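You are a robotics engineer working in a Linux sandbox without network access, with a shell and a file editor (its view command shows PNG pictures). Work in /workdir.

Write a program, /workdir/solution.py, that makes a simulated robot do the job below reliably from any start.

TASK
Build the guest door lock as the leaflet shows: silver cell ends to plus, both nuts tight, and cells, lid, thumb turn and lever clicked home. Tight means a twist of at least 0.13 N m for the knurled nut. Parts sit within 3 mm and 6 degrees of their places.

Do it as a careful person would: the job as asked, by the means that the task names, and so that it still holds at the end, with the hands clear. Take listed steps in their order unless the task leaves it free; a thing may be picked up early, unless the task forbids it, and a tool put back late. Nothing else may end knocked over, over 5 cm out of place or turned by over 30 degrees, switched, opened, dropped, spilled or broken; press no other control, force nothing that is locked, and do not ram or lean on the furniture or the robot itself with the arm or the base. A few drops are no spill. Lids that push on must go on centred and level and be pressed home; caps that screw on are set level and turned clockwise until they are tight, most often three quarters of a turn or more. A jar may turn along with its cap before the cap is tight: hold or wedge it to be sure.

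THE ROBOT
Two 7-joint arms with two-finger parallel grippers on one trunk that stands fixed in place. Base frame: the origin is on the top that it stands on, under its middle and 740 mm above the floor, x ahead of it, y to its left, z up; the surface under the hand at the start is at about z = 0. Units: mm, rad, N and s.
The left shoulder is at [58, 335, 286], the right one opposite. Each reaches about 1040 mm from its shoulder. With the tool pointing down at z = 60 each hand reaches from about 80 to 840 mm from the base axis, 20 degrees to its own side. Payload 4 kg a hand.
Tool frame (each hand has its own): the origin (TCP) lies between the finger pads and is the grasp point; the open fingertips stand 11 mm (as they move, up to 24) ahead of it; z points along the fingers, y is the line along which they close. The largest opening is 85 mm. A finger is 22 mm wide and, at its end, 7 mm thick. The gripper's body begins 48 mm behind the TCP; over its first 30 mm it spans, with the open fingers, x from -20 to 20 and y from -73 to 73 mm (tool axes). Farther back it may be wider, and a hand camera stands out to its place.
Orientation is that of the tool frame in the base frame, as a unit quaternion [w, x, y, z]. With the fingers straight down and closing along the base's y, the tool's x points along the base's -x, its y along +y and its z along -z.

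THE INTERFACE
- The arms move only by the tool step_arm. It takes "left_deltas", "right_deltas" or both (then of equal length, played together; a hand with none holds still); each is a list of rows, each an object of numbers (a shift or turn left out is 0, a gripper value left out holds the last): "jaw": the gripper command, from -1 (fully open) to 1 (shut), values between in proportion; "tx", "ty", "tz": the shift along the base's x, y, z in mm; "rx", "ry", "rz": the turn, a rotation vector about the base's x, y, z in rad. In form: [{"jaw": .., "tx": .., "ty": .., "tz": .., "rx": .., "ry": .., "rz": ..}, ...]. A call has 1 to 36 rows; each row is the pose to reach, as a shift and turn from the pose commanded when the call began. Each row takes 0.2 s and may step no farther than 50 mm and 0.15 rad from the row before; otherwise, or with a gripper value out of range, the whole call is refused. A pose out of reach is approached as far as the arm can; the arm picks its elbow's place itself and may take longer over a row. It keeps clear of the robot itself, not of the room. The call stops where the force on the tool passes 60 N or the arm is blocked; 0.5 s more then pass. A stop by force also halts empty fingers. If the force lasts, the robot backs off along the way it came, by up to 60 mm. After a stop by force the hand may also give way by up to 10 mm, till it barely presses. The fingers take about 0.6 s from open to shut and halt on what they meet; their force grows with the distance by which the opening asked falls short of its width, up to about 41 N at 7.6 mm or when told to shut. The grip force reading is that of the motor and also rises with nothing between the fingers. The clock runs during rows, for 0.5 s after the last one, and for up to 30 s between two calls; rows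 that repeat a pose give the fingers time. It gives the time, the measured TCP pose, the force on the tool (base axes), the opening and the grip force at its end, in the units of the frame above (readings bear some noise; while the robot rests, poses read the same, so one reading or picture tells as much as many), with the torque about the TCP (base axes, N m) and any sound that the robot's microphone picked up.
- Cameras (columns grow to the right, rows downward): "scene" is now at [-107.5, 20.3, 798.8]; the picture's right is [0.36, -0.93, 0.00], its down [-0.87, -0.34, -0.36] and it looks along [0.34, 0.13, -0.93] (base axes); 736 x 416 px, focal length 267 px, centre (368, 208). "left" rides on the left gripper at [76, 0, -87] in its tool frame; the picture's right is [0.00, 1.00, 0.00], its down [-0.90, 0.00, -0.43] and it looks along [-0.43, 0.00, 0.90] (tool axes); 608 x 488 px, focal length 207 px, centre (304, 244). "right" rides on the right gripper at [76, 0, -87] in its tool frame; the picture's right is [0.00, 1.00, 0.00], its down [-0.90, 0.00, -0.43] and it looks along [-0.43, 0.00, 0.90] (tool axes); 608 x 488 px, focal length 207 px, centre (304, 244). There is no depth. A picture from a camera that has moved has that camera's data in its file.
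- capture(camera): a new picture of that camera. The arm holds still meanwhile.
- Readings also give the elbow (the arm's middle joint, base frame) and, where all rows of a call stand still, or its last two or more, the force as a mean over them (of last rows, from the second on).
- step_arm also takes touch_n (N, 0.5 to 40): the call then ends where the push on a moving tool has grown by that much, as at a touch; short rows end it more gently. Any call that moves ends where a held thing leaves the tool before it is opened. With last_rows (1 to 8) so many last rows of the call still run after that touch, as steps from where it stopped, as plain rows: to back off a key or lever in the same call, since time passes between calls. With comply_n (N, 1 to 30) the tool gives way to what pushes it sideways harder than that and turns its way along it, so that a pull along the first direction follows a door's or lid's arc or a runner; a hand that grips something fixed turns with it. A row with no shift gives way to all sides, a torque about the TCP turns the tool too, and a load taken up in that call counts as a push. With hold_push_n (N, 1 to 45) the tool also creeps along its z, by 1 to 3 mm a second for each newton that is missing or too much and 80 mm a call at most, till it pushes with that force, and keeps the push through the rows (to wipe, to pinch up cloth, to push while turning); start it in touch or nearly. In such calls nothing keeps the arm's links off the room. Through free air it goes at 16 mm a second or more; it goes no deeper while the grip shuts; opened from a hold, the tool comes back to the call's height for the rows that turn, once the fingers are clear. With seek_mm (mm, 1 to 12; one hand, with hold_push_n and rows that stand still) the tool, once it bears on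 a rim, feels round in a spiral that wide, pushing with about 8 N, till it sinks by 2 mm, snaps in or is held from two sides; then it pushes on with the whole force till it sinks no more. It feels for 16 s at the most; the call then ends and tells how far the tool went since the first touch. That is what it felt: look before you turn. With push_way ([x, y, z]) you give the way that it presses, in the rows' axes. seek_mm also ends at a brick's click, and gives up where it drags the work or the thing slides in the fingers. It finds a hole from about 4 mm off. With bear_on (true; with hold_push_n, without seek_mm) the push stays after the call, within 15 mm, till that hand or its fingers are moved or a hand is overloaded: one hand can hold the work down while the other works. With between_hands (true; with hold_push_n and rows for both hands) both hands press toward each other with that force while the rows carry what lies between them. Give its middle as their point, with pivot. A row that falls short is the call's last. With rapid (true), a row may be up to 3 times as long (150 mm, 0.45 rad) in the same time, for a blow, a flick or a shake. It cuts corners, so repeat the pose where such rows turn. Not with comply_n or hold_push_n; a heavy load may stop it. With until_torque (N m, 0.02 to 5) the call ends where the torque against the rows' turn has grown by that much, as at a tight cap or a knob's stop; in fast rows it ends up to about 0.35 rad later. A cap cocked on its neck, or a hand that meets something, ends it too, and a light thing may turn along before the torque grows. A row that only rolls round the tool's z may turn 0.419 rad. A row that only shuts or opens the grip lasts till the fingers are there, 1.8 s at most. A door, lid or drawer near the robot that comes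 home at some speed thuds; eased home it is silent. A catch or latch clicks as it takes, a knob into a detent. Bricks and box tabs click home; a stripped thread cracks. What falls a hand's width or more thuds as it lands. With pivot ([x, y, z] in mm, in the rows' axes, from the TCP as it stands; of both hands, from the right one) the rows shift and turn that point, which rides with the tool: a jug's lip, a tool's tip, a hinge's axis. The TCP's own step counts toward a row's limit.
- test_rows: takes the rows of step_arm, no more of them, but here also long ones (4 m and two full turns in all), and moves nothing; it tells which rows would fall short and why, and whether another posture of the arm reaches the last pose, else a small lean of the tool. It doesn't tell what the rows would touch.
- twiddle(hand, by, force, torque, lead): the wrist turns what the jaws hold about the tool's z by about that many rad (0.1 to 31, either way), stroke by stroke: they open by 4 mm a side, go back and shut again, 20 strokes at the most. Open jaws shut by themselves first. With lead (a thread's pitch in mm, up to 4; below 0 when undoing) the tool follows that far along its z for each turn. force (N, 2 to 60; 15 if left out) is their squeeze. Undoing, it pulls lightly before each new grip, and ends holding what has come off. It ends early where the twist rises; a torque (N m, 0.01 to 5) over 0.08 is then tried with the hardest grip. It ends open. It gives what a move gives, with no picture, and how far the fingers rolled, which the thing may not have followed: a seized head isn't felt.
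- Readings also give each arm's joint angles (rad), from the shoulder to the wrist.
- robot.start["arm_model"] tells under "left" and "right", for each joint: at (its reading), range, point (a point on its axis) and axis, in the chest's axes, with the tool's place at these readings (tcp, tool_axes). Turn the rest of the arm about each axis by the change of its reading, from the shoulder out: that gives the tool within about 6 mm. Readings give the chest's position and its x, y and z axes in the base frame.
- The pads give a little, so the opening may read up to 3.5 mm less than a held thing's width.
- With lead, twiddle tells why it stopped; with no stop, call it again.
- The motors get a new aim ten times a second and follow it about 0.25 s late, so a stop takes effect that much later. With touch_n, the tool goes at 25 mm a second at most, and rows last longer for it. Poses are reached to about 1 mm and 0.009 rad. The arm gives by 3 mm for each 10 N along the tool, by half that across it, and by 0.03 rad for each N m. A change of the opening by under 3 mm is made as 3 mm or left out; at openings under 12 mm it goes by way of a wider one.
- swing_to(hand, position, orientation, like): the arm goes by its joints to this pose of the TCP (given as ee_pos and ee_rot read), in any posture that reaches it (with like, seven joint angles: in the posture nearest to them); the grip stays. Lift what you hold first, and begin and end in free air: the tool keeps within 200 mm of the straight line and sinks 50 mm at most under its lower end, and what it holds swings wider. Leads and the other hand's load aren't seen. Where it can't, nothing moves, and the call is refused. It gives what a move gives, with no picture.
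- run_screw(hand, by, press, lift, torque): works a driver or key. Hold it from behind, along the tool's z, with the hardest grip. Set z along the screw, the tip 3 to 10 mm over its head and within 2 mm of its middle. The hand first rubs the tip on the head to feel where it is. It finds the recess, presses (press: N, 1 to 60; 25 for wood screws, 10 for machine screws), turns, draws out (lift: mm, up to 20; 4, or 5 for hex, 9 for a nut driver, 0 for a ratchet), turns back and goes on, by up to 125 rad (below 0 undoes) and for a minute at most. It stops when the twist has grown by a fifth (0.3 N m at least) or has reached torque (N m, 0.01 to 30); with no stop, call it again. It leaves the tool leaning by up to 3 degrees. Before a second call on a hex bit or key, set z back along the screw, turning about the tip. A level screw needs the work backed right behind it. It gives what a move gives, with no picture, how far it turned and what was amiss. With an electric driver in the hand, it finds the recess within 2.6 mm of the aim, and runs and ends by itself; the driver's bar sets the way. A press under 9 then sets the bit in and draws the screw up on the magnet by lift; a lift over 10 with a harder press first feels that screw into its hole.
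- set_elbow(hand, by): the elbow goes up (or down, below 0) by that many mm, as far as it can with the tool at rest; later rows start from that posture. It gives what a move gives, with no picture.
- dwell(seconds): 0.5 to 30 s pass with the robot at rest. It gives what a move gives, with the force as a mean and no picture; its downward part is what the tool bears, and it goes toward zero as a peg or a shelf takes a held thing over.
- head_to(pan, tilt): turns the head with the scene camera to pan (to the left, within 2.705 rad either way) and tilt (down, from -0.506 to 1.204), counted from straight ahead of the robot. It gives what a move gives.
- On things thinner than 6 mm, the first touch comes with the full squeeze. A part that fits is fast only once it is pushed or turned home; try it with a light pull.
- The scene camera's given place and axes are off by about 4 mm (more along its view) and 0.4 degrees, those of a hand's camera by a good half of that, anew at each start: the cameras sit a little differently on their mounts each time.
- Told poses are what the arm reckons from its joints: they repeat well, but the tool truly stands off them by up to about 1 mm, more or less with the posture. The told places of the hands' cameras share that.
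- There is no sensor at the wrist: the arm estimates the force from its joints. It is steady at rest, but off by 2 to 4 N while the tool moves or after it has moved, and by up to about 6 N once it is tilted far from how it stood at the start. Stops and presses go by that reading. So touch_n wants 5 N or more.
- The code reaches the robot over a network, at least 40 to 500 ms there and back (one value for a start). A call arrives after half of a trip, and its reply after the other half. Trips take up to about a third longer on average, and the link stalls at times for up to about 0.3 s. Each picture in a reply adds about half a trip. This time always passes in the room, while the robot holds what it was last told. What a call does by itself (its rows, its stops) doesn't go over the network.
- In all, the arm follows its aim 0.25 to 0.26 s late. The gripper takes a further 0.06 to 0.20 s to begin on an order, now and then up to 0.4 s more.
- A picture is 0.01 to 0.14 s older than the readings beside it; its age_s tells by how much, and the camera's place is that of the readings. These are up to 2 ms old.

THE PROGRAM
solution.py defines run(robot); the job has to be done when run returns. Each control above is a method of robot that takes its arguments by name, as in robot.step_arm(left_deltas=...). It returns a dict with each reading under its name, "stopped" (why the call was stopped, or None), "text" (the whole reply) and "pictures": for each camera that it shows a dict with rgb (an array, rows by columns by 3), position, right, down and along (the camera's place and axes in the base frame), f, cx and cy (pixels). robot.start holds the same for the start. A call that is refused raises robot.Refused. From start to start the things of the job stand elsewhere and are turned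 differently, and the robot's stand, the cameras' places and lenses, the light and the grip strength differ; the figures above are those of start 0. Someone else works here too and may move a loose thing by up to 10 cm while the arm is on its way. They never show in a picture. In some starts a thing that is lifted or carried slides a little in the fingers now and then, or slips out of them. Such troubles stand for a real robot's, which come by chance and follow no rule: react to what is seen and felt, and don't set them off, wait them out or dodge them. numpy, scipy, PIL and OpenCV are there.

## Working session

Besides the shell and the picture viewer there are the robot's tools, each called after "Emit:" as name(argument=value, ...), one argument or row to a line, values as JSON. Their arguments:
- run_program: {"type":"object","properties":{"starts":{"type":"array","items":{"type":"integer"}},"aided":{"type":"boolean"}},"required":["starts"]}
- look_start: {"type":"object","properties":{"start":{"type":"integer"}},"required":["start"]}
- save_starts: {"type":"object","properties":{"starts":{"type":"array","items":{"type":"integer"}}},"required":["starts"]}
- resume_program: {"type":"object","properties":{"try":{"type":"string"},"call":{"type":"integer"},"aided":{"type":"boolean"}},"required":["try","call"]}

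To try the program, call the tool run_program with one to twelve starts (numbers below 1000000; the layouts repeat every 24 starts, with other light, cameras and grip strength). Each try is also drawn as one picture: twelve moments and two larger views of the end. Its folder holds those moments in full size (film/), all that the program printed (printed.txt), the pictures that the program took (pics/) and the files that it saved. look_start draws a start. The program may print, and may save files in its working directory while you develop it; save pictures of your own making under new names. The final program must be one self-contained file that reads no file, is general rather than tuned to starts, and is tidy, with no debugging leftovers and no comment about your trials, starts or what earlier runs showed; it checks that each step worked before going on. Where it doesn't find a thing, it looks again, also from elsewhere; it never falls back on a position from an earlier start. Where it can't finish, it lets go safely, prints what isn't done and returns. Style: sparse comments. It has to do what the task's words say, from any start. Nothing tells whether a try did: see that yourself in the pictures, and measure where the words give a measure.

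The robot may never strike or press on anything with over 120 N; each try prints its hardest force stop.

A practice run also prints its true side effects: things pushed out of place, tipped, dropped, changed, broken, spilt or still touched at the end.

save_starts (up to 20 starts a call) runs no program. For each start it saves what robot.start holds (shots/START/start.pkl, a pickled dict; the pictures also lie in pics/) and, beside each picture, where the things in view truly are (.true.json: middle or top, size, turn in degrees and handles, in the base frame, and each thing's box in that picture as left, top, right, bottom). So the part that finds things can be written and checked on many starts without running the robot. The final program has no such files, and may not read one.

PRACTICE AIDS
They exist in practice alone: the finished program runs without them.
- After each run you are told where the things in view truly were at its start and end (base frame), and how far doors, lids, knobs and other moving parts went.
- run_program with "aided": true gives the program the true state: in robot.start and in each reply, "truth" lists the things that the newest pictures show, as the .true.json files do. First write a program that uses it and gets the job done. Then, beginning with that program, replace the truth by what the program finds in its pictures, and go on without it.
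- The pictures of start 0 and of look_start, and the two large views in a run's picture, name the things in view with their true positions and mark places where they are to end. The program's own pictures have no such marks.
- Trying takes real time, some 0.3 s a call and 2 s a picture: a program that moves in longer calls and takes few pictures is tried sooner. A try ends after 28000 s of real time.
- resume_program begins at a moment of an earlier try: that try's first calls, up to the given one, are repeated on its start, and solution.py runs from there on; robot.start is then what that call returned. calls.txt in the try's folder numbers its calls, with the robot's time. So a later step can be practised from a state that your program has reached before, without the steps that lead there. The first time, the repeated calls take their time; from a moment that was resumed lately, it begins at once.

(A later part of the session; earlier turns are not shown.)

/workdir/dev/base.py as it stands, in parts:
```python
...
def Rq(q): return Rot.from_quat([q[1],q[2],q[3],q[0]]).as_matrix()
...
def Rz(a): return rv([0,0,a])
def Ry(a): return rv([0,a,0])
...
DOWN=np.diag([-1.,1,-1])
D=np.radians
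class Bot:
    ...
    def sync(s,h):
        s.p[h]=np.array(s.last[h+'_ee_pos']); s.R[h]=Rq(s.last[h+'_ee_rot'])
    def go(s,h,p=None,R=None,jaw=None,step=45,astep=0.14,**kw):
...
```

```bash
cd /workdir; cat > dev/show.py <<'EOF'
import numpy as np, cv2, pickle, sys
def mont(ims,n):
    h=max(i.shape[0] for i in ims); w=max(i.shape[1] for i in ims)
    ims=[cv2.copyMakeBorder(i,0,h-i.shape[0],0,w-i.shape[1],0) for i in ims]
    while len(ims)%n: ims.append(ims[0]*0)
    return np.vstack([np.hstack(ims[k:k+n]) for k in range(0,len(ims),n)])
def save(im,f='/tmp/m.png'): cv2.imwrite(f,im[...,::-1])
EOF
python3 - <<'EOF'
import sys; sys.path.insert(0,'dev')
from show import *
L=pickle.load(open('runs/005_start0/log.pkl','rb'))
print(L[0]['keys'],L[0]['pic'].keys())
for i,l in enumerate(L): print(i,l['tag'],l['pos'],l['q'])
save(mont([l['pic']['rgb'][:340] for l in L[4:16]],3))
EOF
```

```text
['stopped', 'text', 'taken', 'truth', 'pictures'] dict_keys(['position', 'right', 'down', 'along', 'f', 'cx', 'cy', 'age_s', 'rgb'])
0 door [324.9, -0.2, 200.9] [0.853, 0.382, -0.049, 1.747, 0.021, 1.014, 2.236]
1 door [284.9, -39.9, 200.3] [1.119, 0.267, 0.265, 1.927, -0.087, 0.96, 0.759]
2 door [245.0, 0.5, 199.9] [1.48, 0.311, 0.545, 1.901, -0.192, 0.983, -0.845]
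3 door [280.1, 40.1, 200.2] [1.648, 0.503, 0.908, 1.747, -0.436, 1.108, -2.058]
4 door [270.6, 144.5, 115.1] [1.59, 0.782, 0.763, 1.541, -0.59, 1.059, -2.136]
5 door [229.7, 100.0, 114.7] [1.468, 0.602, 0.415, 1.747, -0.307, 0.859, -0.913]
6 door [274.8, 54.7, 115.5] [1.051, 0.541, -0.012, 1.812, 0.01, 0.785, 0.506]
7 door [320.3, 100.5, 114.7] [0.761, 0.705, -0.433, 1.574, 0.342, 0.937, 1.834]
8 door [329.8, -0.0, 115.4] [0.56, 0.572, -0.468, 1.845, 0.344, 0.806, 1.934]
9 door [284.6, -45.3, 114.5] [0.852, 0.414, -0.058, 2.063, 0.03, 0.665, 0.644]
10 door [239.6, -0.7, 114.9] [1.347, 0.443, 0.375, 2.035, -0.246, 0.705, -0.815]
11 door [280.1, 44.7, 115.6] [1.555, 0.625, 0.77, 1.85, -0.546, 0.89, -1.979]
12 door [290.1, -56.0, 114.9] [1.463, 0.489, 0.805, 2.1, -0.51, 0.756, -1.787]
13 door [249.8, -100.6, 114.7] [1.199, 0.309, 0.4, 2.274, -0.213, 0.588, -0.635]
14 door [295.3, -145.4, 115.1] [0.672, 0.305, 0.014, 2.253, -0.009, 0.585, 0.925]
15 door [340.1, -99.6, 115.3] [0.412, 0.443, -0.365, 2.053, 0.246, 0.686, 2.21]
16 cover [513.0, 8.9, 94.3] [0.468, 0.838, -0.326, 1.337, 0.286, 1.014, 2.297]
17 cover [483.2, -21.4, 94.9] [0.665, 0.724, 0.066, 1.524, -0.061, 0.899, 0.993]
18 cover [453.4, 9.2, 94.9] [0.997, 0.749, 0.485, 1.555, -0.405, 0.939, -0.377]
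19 thumb [364.7, -160.2, 95.1] [1.138, 0.55, 0.874, 2.15, -0.644, 0.726, -1.288]
20 thumb [325.2, -205.6, 95.5] [0.806, 0.363, 0.468, 2.313, -0.325, 0.524, -0.079]
21 thumb [370.3, -250.0, 95.0] [0.269, 0.389, 0.024, 2.217, -0.012, 0.536, 1.335]
22 thumb [414.8, -204.6, 95.0] [0.042, 0.515, -0.401, 2.033, 0.325, 0.651, 2.484]
23 rest [540.2, -200.2, 75.1] [0.04, 0.745, -0.358, 1.634, 0.332, 0.822, 2.604]
24 rest [494.3, -244.9, 74.8] [0.225, 0.618, 0.054, 1.843, -0.052, 0.681, 1.429]
25 rest [450.1, -199.8, 75.5] [0.661, 0.604, 0.487, 1.958, -0.433, 0.684, 0.099]
26 rest [490.3, -155.4, 75.4] [0.934, 0.801, 0.888, 1.789, -0.768, 0.934, -1.169]
27 nut [550.7, -233.3, 70.6] [0.508, 0.763, 0.513, 1.648, -0.461, 0.857, 0.195]
28 nut [595.8, -279.1, 69.6] [0.157, 0.787, 0.108, 1.489, -0.098, 0.871, 1.555]
29 lid [352.8, -366.4, 59.9] [-0.485, 0.511, -0.471, 2.316, 0.574, 0.426, 2.672]
30 lid [308.6, -412.2, 59.9] [-0.374, 0.421, -0.061, 2.428, 0.084, 0.295, 1.803]
31 lid [272.4, -375.0, 60.7] [-1.091, 1.03, -1.501, 2.531, 1.281, 1.096, -1.084]
32 lid [303.2, -322.5, 60.4] [-0.787, 0.78, -1.203, 2.459, 1.204, 0.782, -2.824]
33 lever [85.1, -151.4, 124.5] [0.248, 0.461, -1.524, 2.529, 0.723, 0.735, -2.351]
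34 lever [86.3, -150.9, 123.7] [0.244, 0.487, -1.531, 2.527, 0.742, 0.749, -2.299]
35 cassette [457.5, 304.3, 95.4] [0.431, 0.545, 0.517, 1.986, -0.4, 0.712, -2.81]
36 cassette [412.8, 259.0, 94.8] [0.278, 0.45, 0.106, 2.098, -0.077, 0.599, -1.689]
37 cassette [368.2, 303.7, 94.8] [-0.199, 0.403, -0.358, 2.241, 0.274, 0.536, -0.365]
38 cassette [408.1, 348.5, 94.9] [-0.611, 0.569, -0.766, 2.11, 0.62, 0.698, 0.894]
39 spindle [470.6, 424.1, 110.1] [-0.747, 0.667, -0.784, 1.859, 0.606, 0.873, 1.124]
40 spindle [431.2, 380.0, 110.2] [-0.417, 0.475, -0.375, 2.023, 0.265, 0.688, -0.133]
41 spindle [475.3, 334.9, 110.3] [0.03, 0.506, 0.063, 1.904, -0.045, 0.73, -1.511]
42 spindle [521.2, 380.0, 110.1] [0.208, 0.623, 0.487, 1.747, -0.37, 0.864, -2.704]
43 holder [216.1, 370.0, 158.2] [-0.227, -0.108, 0.023, 2.531, 0.009, 0.723, -1.332]
44 holder [214.0, 371.4, 153.0] [-0.88, -0.098, -0.543, 2.531, -0.08, 0.698, -1.093]
45 holder [215.4, 382.3, 142.9] [-1.857, -0.147, -1.321, 2.529, -0.232, 0.672, -0.433]
46 cell [274.0, 640.6, 44.6] [-1.196, 0.625, -0.305, 2.066, 0.36, 0.506, 2.086]
47 cell [234.1, 595.7, 44.9] [-0.946, 0.522, 0.068, 2.278, -0.112, 0.34, 1.108]
48 cell [278.6, 550.7, 44.4] [-0.4, 0.559, 0.524, 2.302, -0.67, 0.435, -0.091]
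49 cell [323.6, 596.1, 44.5] [-0.145, 0.778, 0.956, 2.108, -0.949, 0.777, -1.422]
50 cellrest [383.9, 485.3, 49.6] [0.23, 0.766, 1.005, 2.154, -0.97, 0.789, -1.719]
51 cellrest [339.6, 440.4, 49.7] [0.058, 0.541, 0.583, 2.332, -0.71, 0.447, -0.447]
52 cellrest [295.0, 485.5, 49.9] [-0.501, 0.469, 0.11, 2.386, -0.168, 0.286, 0.764]
53 cellrest [334.7, 530.1, 49.3] [-0.831, 0.559, -0.265, 2.189, 0.337, 0.435, 1.758]
54 board [206.9, 367.7, 159.9] [-1.241, -0.195, -0.794, 2.529, -0.204, 0.761, 1.766]
55 board [206.1, 366.3, 158.6] [-1.33, -0.215, -0.86, 2.532, -0.236, 0.766, 1.817]
56 board [206.3, 366.3, 158.7] [-1.389, -0.23, -0.895, 2.531, -0.26, 0.773, 1.848]
```

View /tmp/m.png

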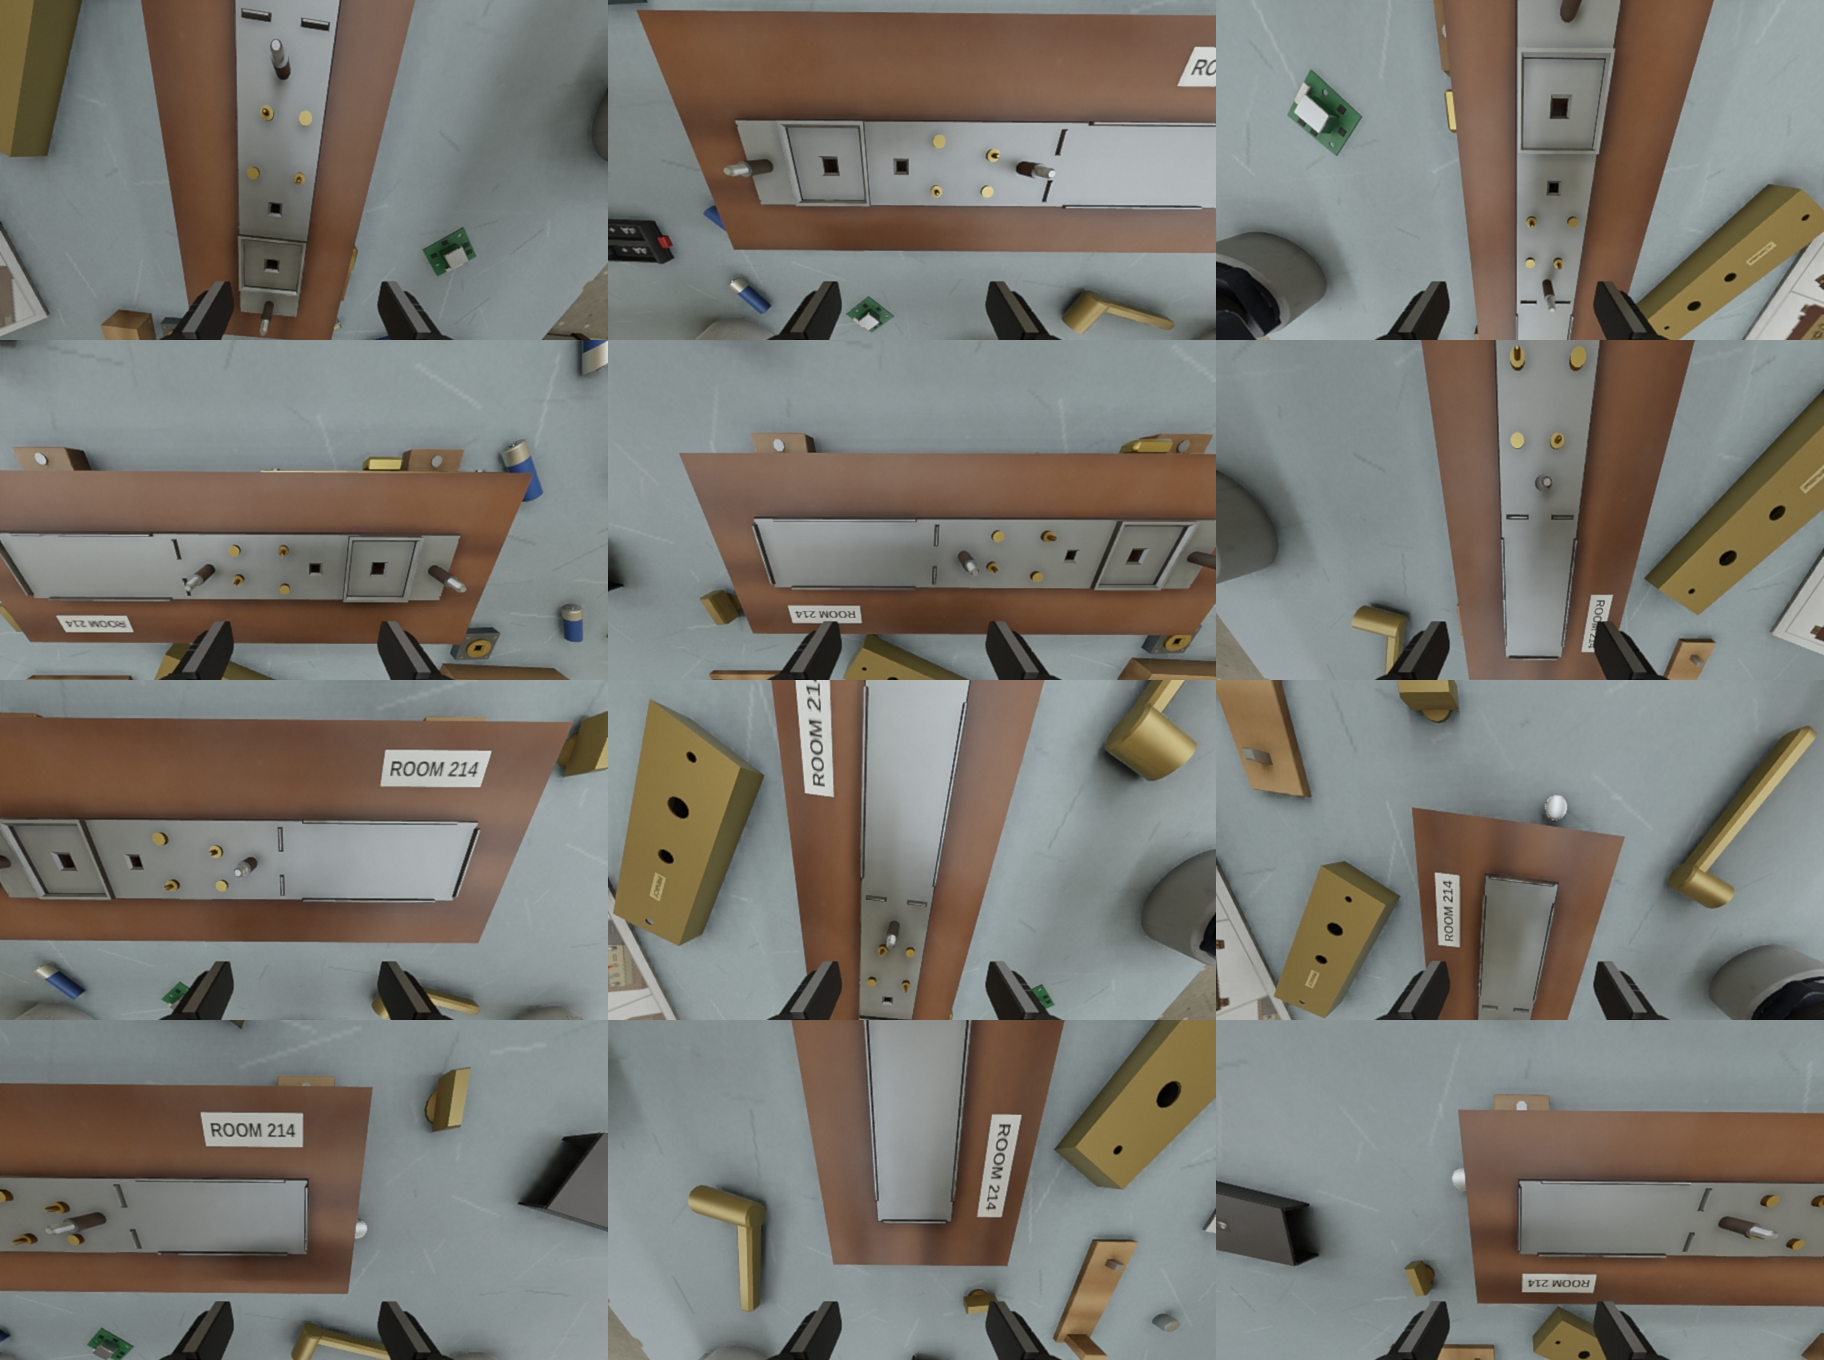

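```bash
cd /workdir; cat >> dev/show.py <<'EOF'
def proj(pic,X):
    d=np.asarray(X,float)-np.array(pic['position']); z=d@np.array(pic['along'])
    return np.stack([pic['cx']+pic['f']*(d@np.array(pic['right']))/z, pic['cy']+pic['f']*(d@np.array(pic['down']))/z],-1)
def crop(pic,X,r,out=400):
    u,v=proj(pic,X); z=(np.asarray(X)-np.array(pic['position']))@np.array(pic['along']); k=out/(2*r*pic['f']/z)
    M=np.array([[k,0,out/2-k*u],[0,k,out/2-k*v]])
    return cv2.warpAffine(pic['rgb'],M,(out,out),flags=cv2.INTER_CUBIC)
EOF
python3 - <<'EOF'
import sys; sys.path.insert(0,'dev')
from show import *
L=pickle.load(open('runs/005_start0/log.pkl','rb'))
ims=[]
for idx,X,r in [((16,17,18,11),(484,9,13),110),((19,20,21,22),(370,-205,11),30),((29,30,31,32),(308,-367,13),80),((33,34,12,14),(115,-152,11),85),((23,25),(495,-200,11),85),((27,28),(596,-234,7),20)]:
    ims+=[crop(L[i]['pic'],X,r) for i in idx]
save(mont(ims,5),'/tmp/a.png')
ims=[]
for idx,X,r in [((35,36,37,38),(413,304,7),35),((39,40,41,42),(474,365,30),90),((43,44,45),(216,415,7),75),((46,47,48,49),(279,596,7),35),((50,51,53),(340,485,5),80),((4,6),(112,153,7),40)]:
    ims+=[crop(L[i]['pic'],X,r) for i in idx]
save(mont(ims,5),'/tmp/b.png')
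EOF
```

```text
(no output)
```

View /tmp/a.png

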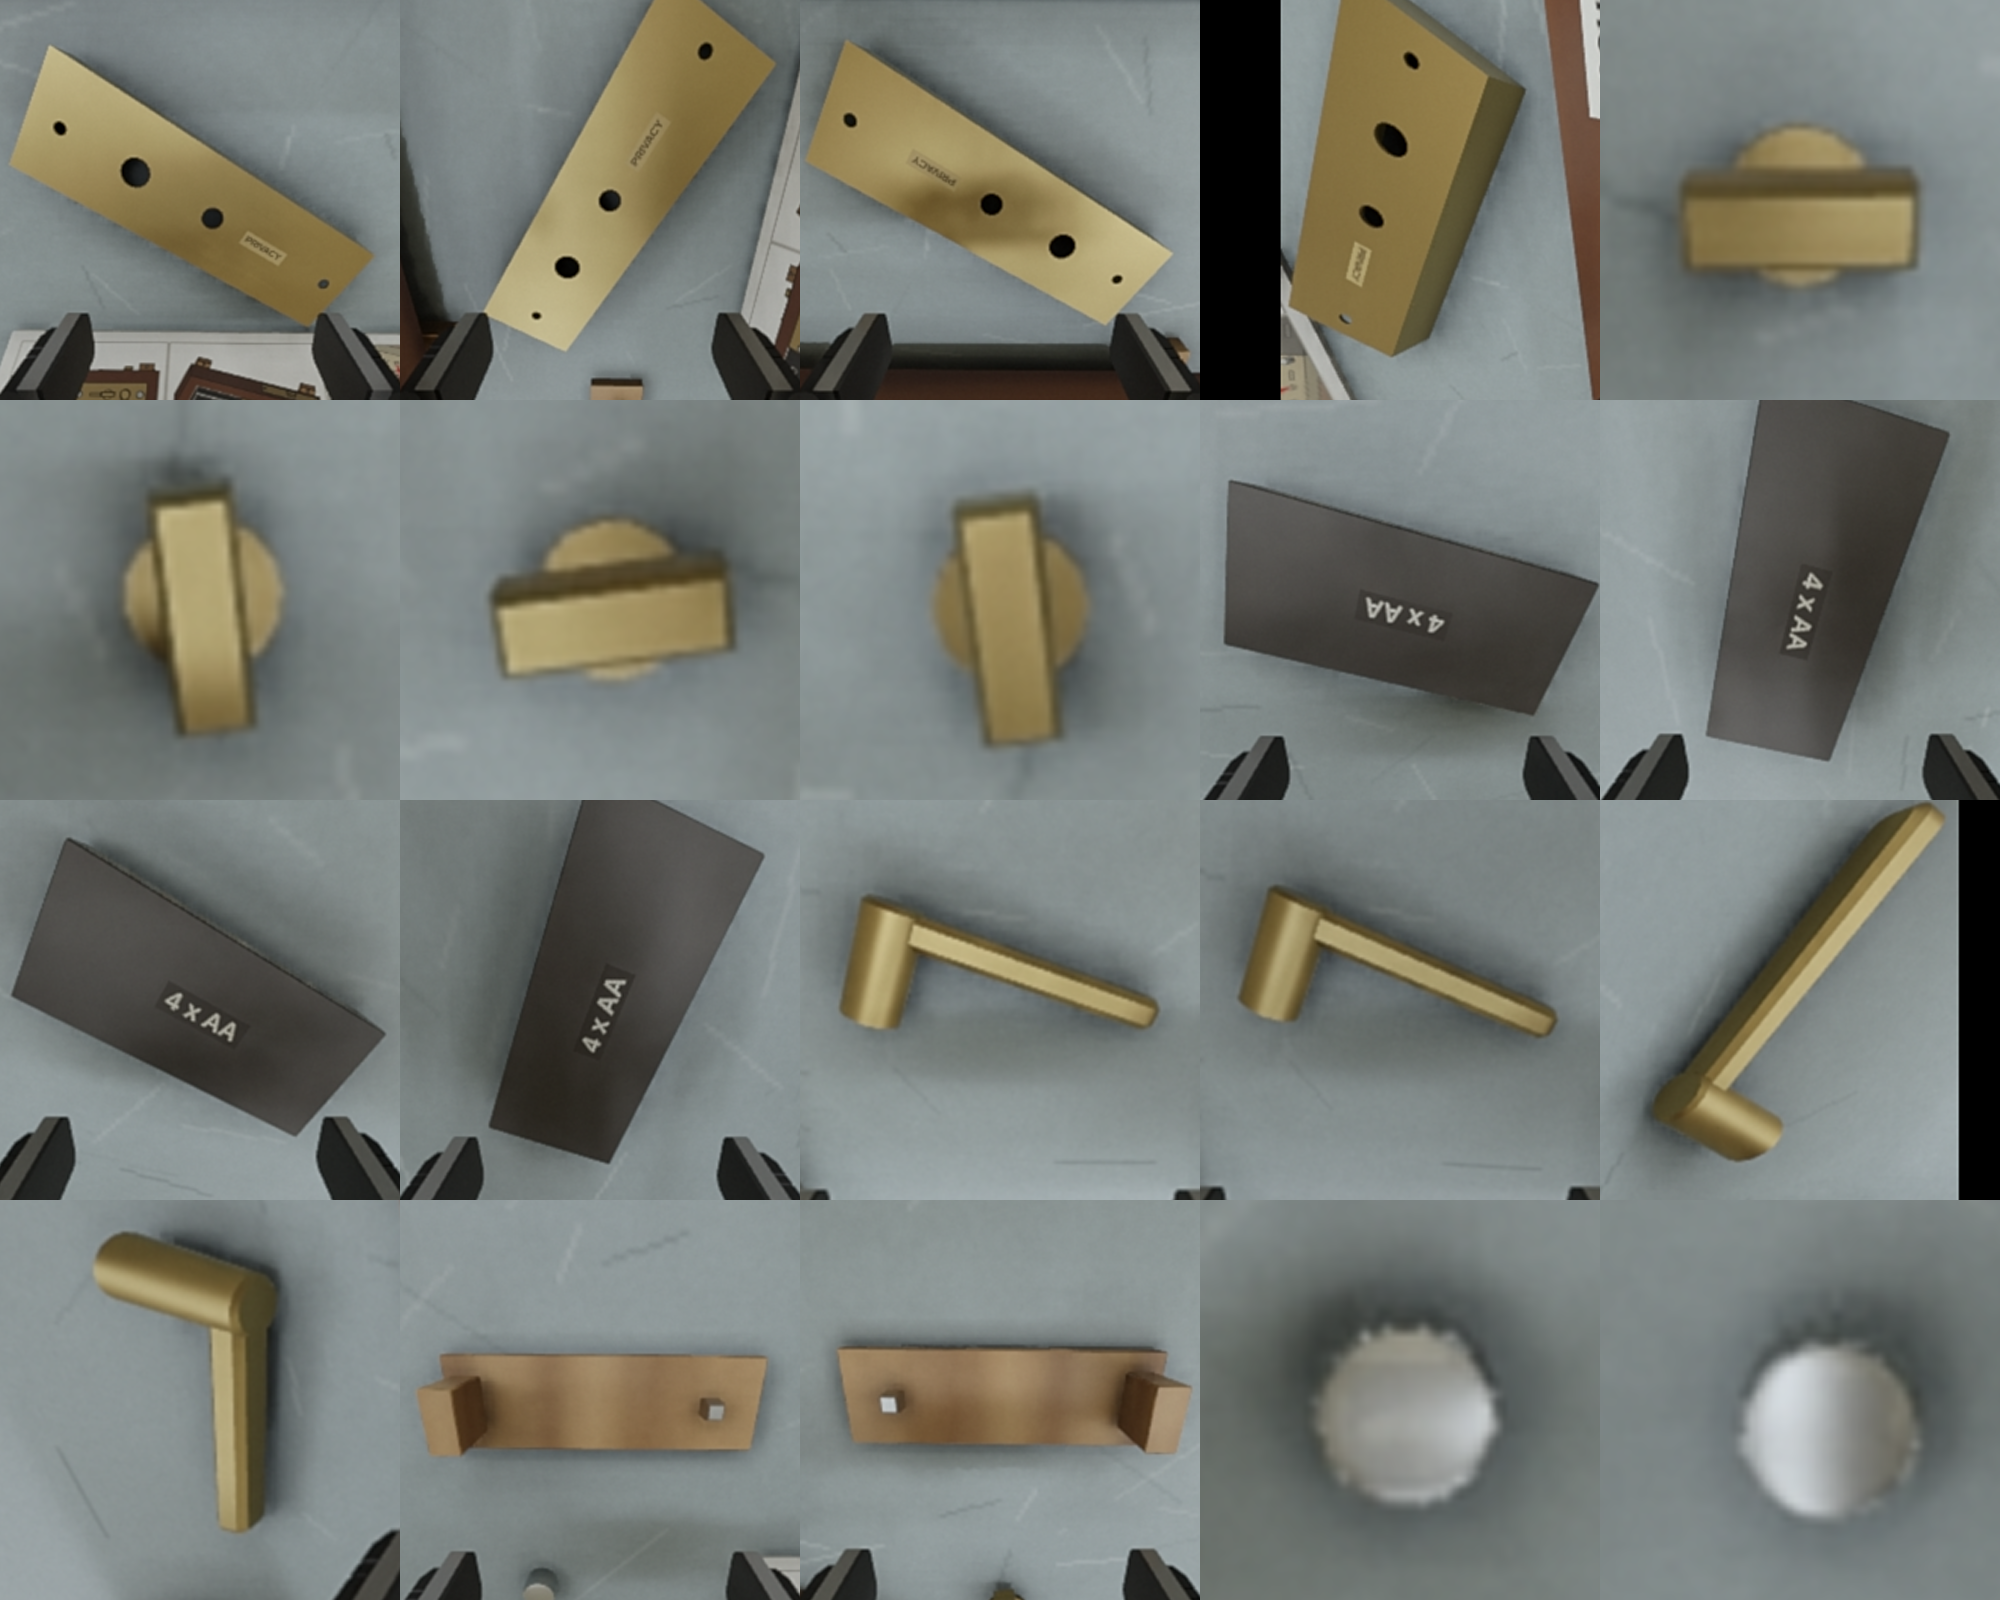

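View /tmp/b.png

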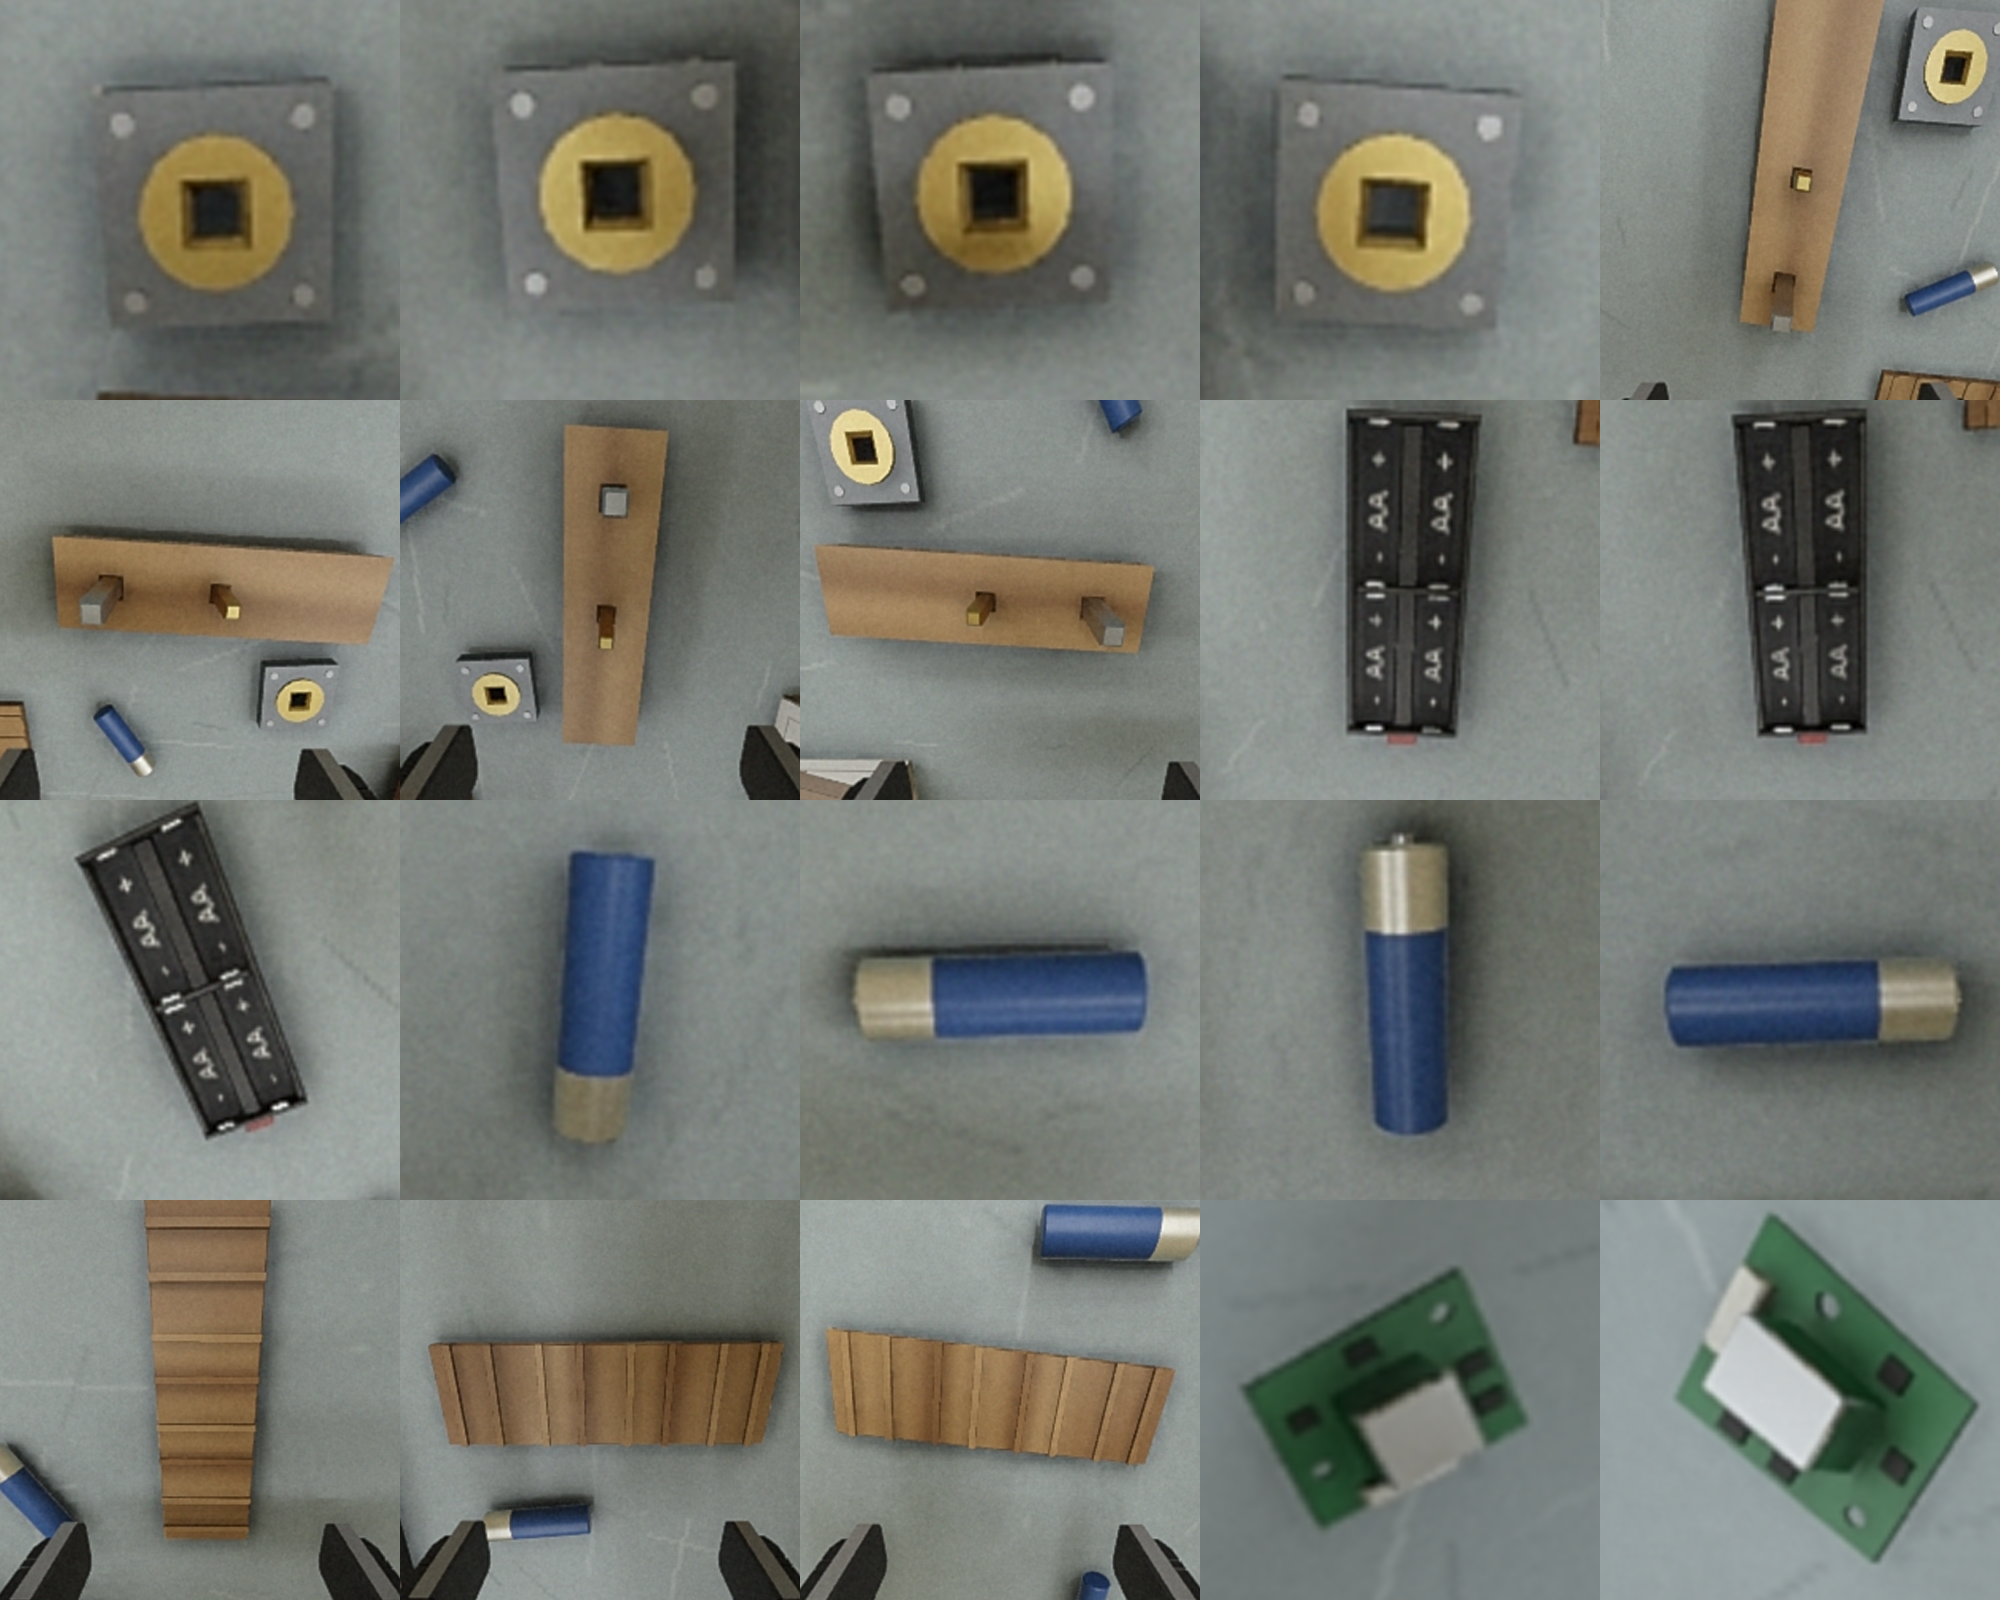

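```bash
cd /workdir; cat >> dev/show.py <<'EOF'
def ortho(pic,c,yaw,z,w,h,k):
    xs=(np.arange(int(w*k))+.5)/k-w/2; ys=h/2-(np.arange(int(h*k))+.5)/k
    X,Y=np.meshgrid(xs,ys); ca,sa=np.cos(yaw),np.sin(yaw)
    P=np.stack([c[0]+ca*X-sa*Y,c[1]+sa*X+ca*Y,X*0+z],-1)
    uv=(proj(pic,P)-.5).astype('f4')
    return cv2.remap(pic['rgb'],uv[...,0],uv[...,1],cv2.INTER_CUBIC)
def grid(im,w,h,k,st=10):
    im=np.ascontiguousarray(im)
    for x in np.arange(-int(w/2/st)*st,w/2,st):
        u=int(round((x+w/2)*k)); cv2.line(im,(u,0),(u,8),(255,0,255)); cv2.line(im,(u,im.shape[0]-8),(u,im.shape[0]),(255,0,255))
        if x%(2*st)==0: cv2.putText(im,'%d'%x,(u-10,20),0,.4,(255,0,255))
    for y in np.arange(-int(h/2/st)*st,h/2,st):
        v=int(round((h/2-y)*k)); cv2.line(im,(0,v),(8,v),(255,0,255)); cv2.putText(im,'%d'%y,(10,v+4),0,.4,(255,0,255))
    return im
EOF
python3 - <<'EOF'
import sys; sys.path.insert(0,'dev')
from show import *
from base import *
L=pickle.load(open('runs/005_start0/log.pkl','rb'))
# self calibration from brass standoffs / generic features
sift=cv2.SIFT_create(contrastThreshold=0.02)
for z in (50,54,58,62,66,70):
    ims=[cv2.cvtColor(ortho(L[i]['pic'],(285,0),-np.pi/2,z,440,200,2),cv2.COLOR_RGB2GRAY).astype('f4') for i in (0,2)]
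    out=[]
    for sl in (np.s_[140:260,100:400],np.s_[60:260,500:820]):
        out.append(np.round(cv2.phaseCorrelate(ims[0][sl].copy(),ims[1][sl].copy(),cv2.createHanningWindow(ims[0][sl].shape[::-1],5))[0],1)/2)
    print(z,out)
save(mont([grid(ortho(L[i]['pic'],(285,0),-np.pi/2,62,440,200,4),440,200,4) for i in (0,2)],1))
for l in (L[0],L[5],L[40]):
    R=Rq(l['rot']); p=l['pic']
    print(R.T@(np.array(p['position'])-l['pos']), R.T@p['right'],R.T@p['down'],R.T@p['along'],p['f'])
EOF
```

```text
50 [array([ 2.9 , 10.45]), array([ 3.35, 10.85])]
54 [array([2.9 , 8.65]), array([3.25, 9.4 ])]
58 [array([2.75, 7.5 ]), array([3.15, 7.8 ])]
62 [array([2.7, 6.1]), array([3.1, 6.4])]
66 [array([2.65, 4.7 ]), array([3.  , 4.55])]
70 [array([2.55, 3.25]), array([2.75, 2.15])]
[ 74.69625362   1.17319063 -87.19812681] [0.00209997 1.0000134  0.00250001] [-0.90321769  0.00304576 -0.42929115] [-0.42920135 -0.0014232   0.90320068] 206.9
[ 76.502247    -1.04699775 -87.4       ] [ 1.2999954e-03  1.0000046e+00 -6.0000000e-04] [-9.02503595e-01  8.94996405e-04 -4.30600000e-01] [-0.43060294  0.0010388   0.9025    ] 206.9
[ 76.97743111  -0.99244514 -86.34622257] [ 8.03171984e-04  1.00001121e+00 -1.59439683e-03] [-9.02447371e-01 -1.14947425e-05 -4.30805747e-01] [-0.4308163   0.00178037  0.90244018] 206.9
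```

View /tmp/m.png

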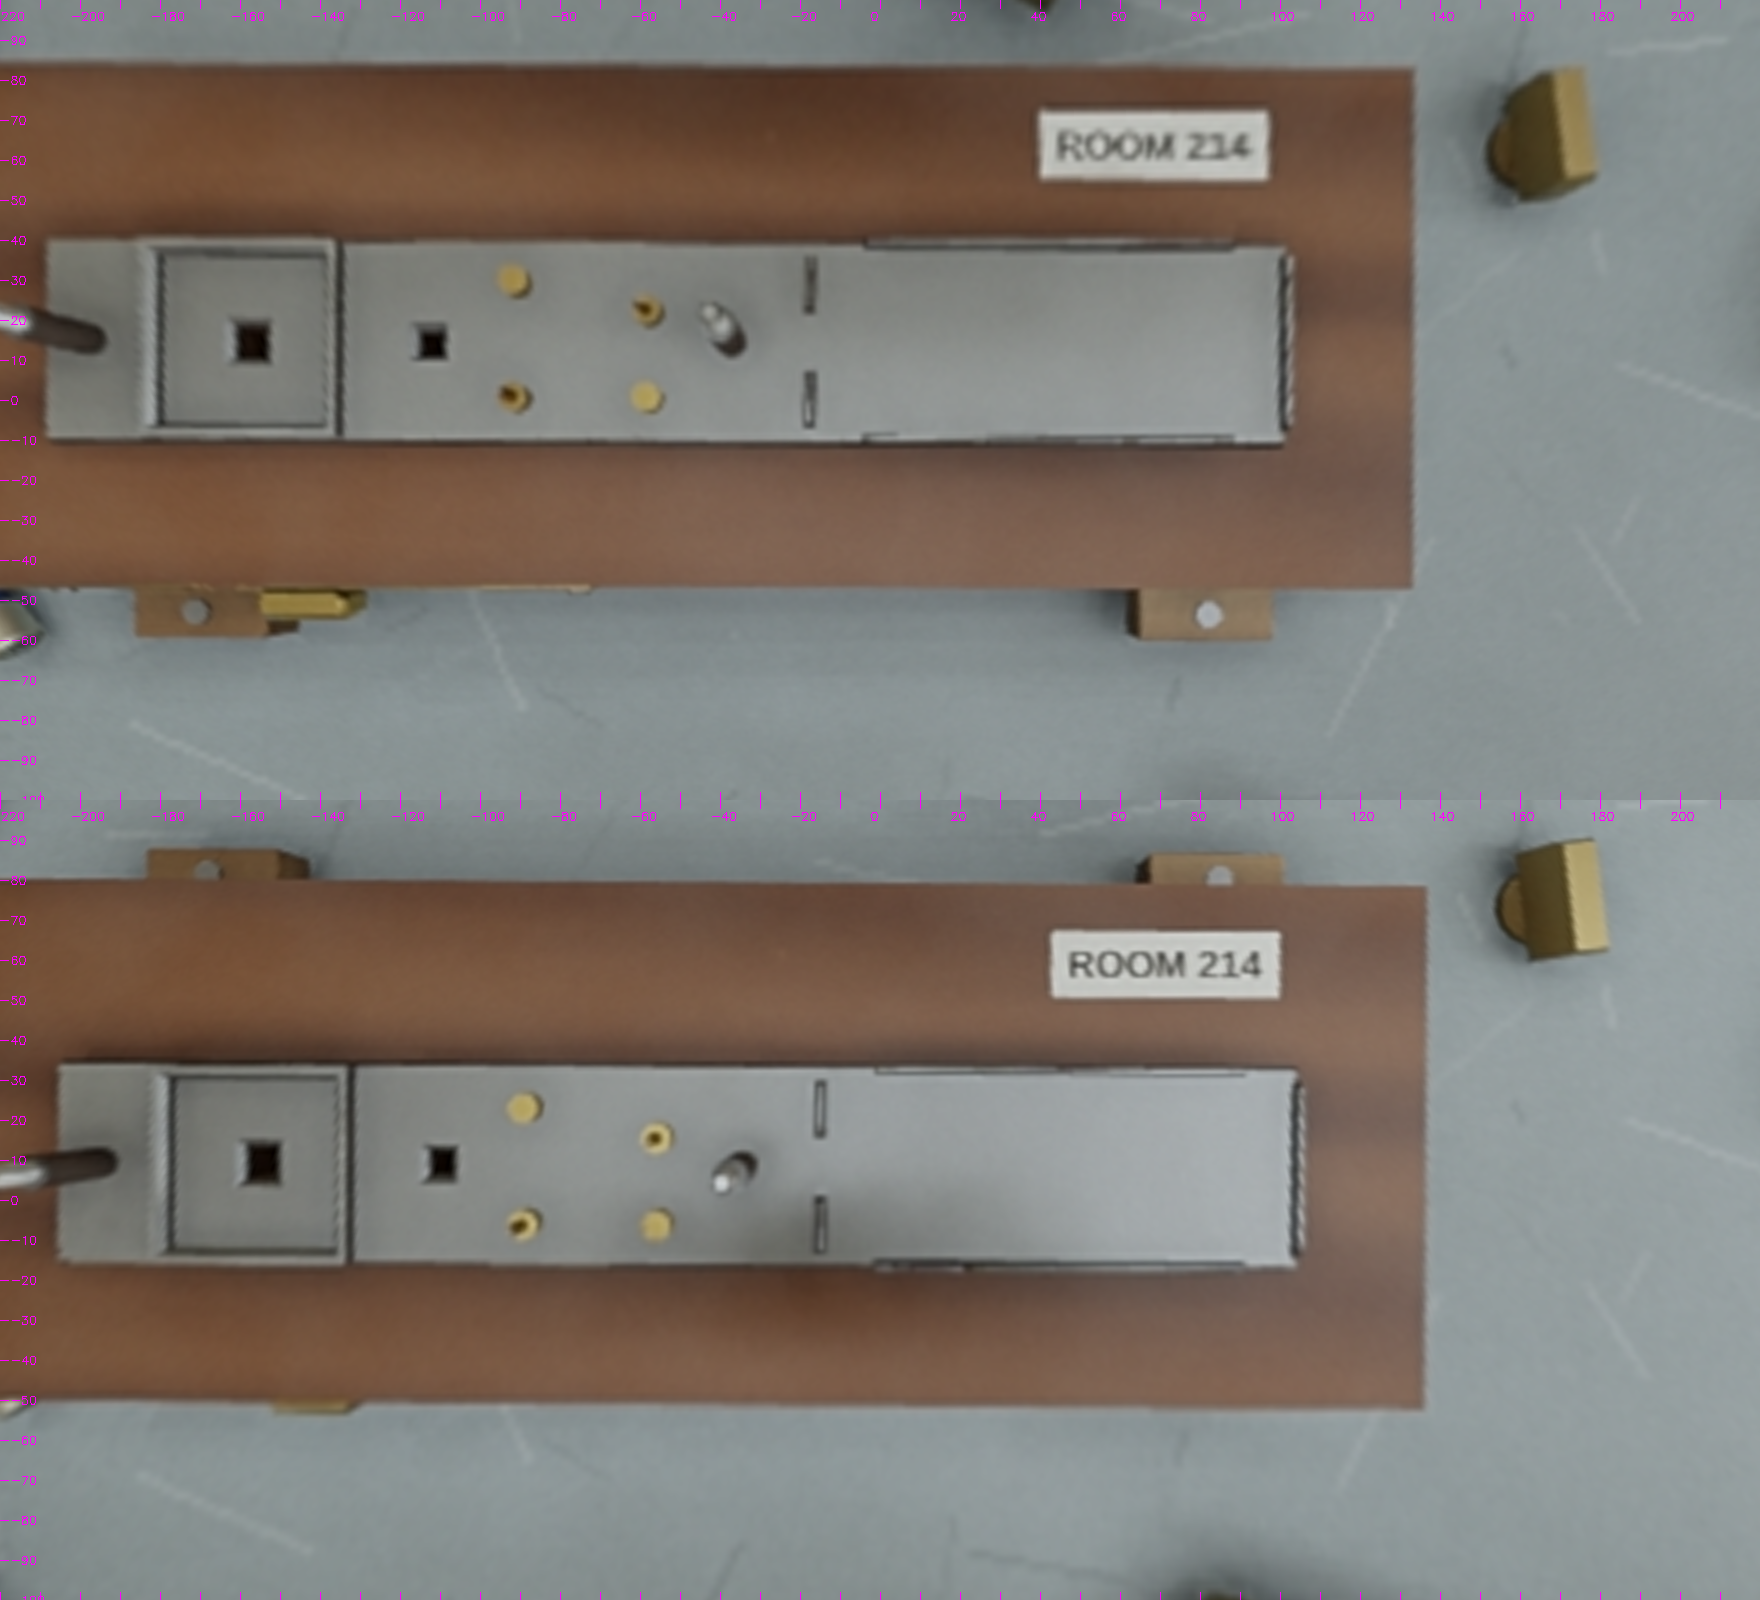

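```bash
cd /workdir; cat dev/base.py > solution.py; cat >> solution.py <<'EOF'
def run(robot):
    b=Bot(robot); log=[]
    def rd(h,r=None):
        r=r or b.last
        return (r['time'],r[h+'_ee_pos'],r[h+'_contact_force'],r[h+'_opening'],r[h+'_finger_force'],r['stopped'])
    def snap(h,tag):
        b.last=robot.dwell(seconds=0.5)
        r=robot.capture(camera=h); p=r['pictures'][h]
        log.append(dict(tag=tag,h=h,pic=p,last={k:v for k,v in b.last.items() if k not in('pictures','text')}))
        return r
    t=robot.test_rows(right_deltas=[dict(tx=-100,ty=-300,tz=-100),dict(tx=-200,ty=-300,tz=-200),dict(tx=-250,ty=100,tz=-200),dict(tx=-320,ty=140,tz=-230),dict(tx=-375,ty=-30,tz=-100)]); print(t)
    t=robot.test_rows(right_deltas=[dict(rz=-2.),dict(rz=-4.),dict(rz=-6.)]); print(t)
    t=robot.test_rows(right_deltas=[dict(rz=-2.)]); print(t)
    b.go('left',[350,450,300],Rz(-1.)@DOWN)
    b.go('right',[430,-420,150],Rz(-1.57)@DOWN); print(rd('right'))
    for i in range(3): b.last=robot.dwell(seconds=0.5); print(rd('right'))
    for d in (.2,.2,.2,-.2,-.2,.5,-.5,1,-1,2):
        b.last=robot.step_arm(right_deltas=[dict(tx=d)]); print(d,rd('right'))
    b.sync('right')
    r=snap('right','fing'); print({k:v for k,v in r.items() if k!='pictures'})
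    for jaw in (-1,-.5,0,.5,.8,1):
        b.go('right',[430,-440,32],jaw=jaw); b.go('right',jaw=jaw); snap('right','fing'); print('jaw',jaw,rd('right'))
        b.last=robot.step_arm(right_deltas=[dict(tz=-2.*i) for i in range(1,14)],touch_n=6); print(rd('right'))
        b.last=robot.dwell(seconds=.5); print(rd('right'))
        b.sync('right'); b.go('right',[430,-440,32]); print(rd('right')); b.sync('right')
    print(b.last['text'])
    b.go('right',[400,-400,250]); b.go('right',[380,-20,260],Rz(-1.57)@DOWN)
    # left camera looks at right gripper
    b.go('left',[400,330,280],Rz(-1.57)@DOWN)
    b.go('left',[380,170,330],Rz(-1.57)@DOWN@Ry(D(-50)))
    for jaw in (1,.5,0,-1):
        b.go('right',jaw=jaw); b.go('right',jaw=jaw); b.go('right',jaw=jaw); snap('left','grip')
    b.go('right',None,Rz(-3.14)@DOWN,jaw=.5); snap('left','grip')
    b.go('right',None,Rz(-4.7)@DOWN,jaw=.5); snap('left','grip')
    pickle.dump(log,open('log.pkl','wb'))
EOF
```

```text
(no output)
```

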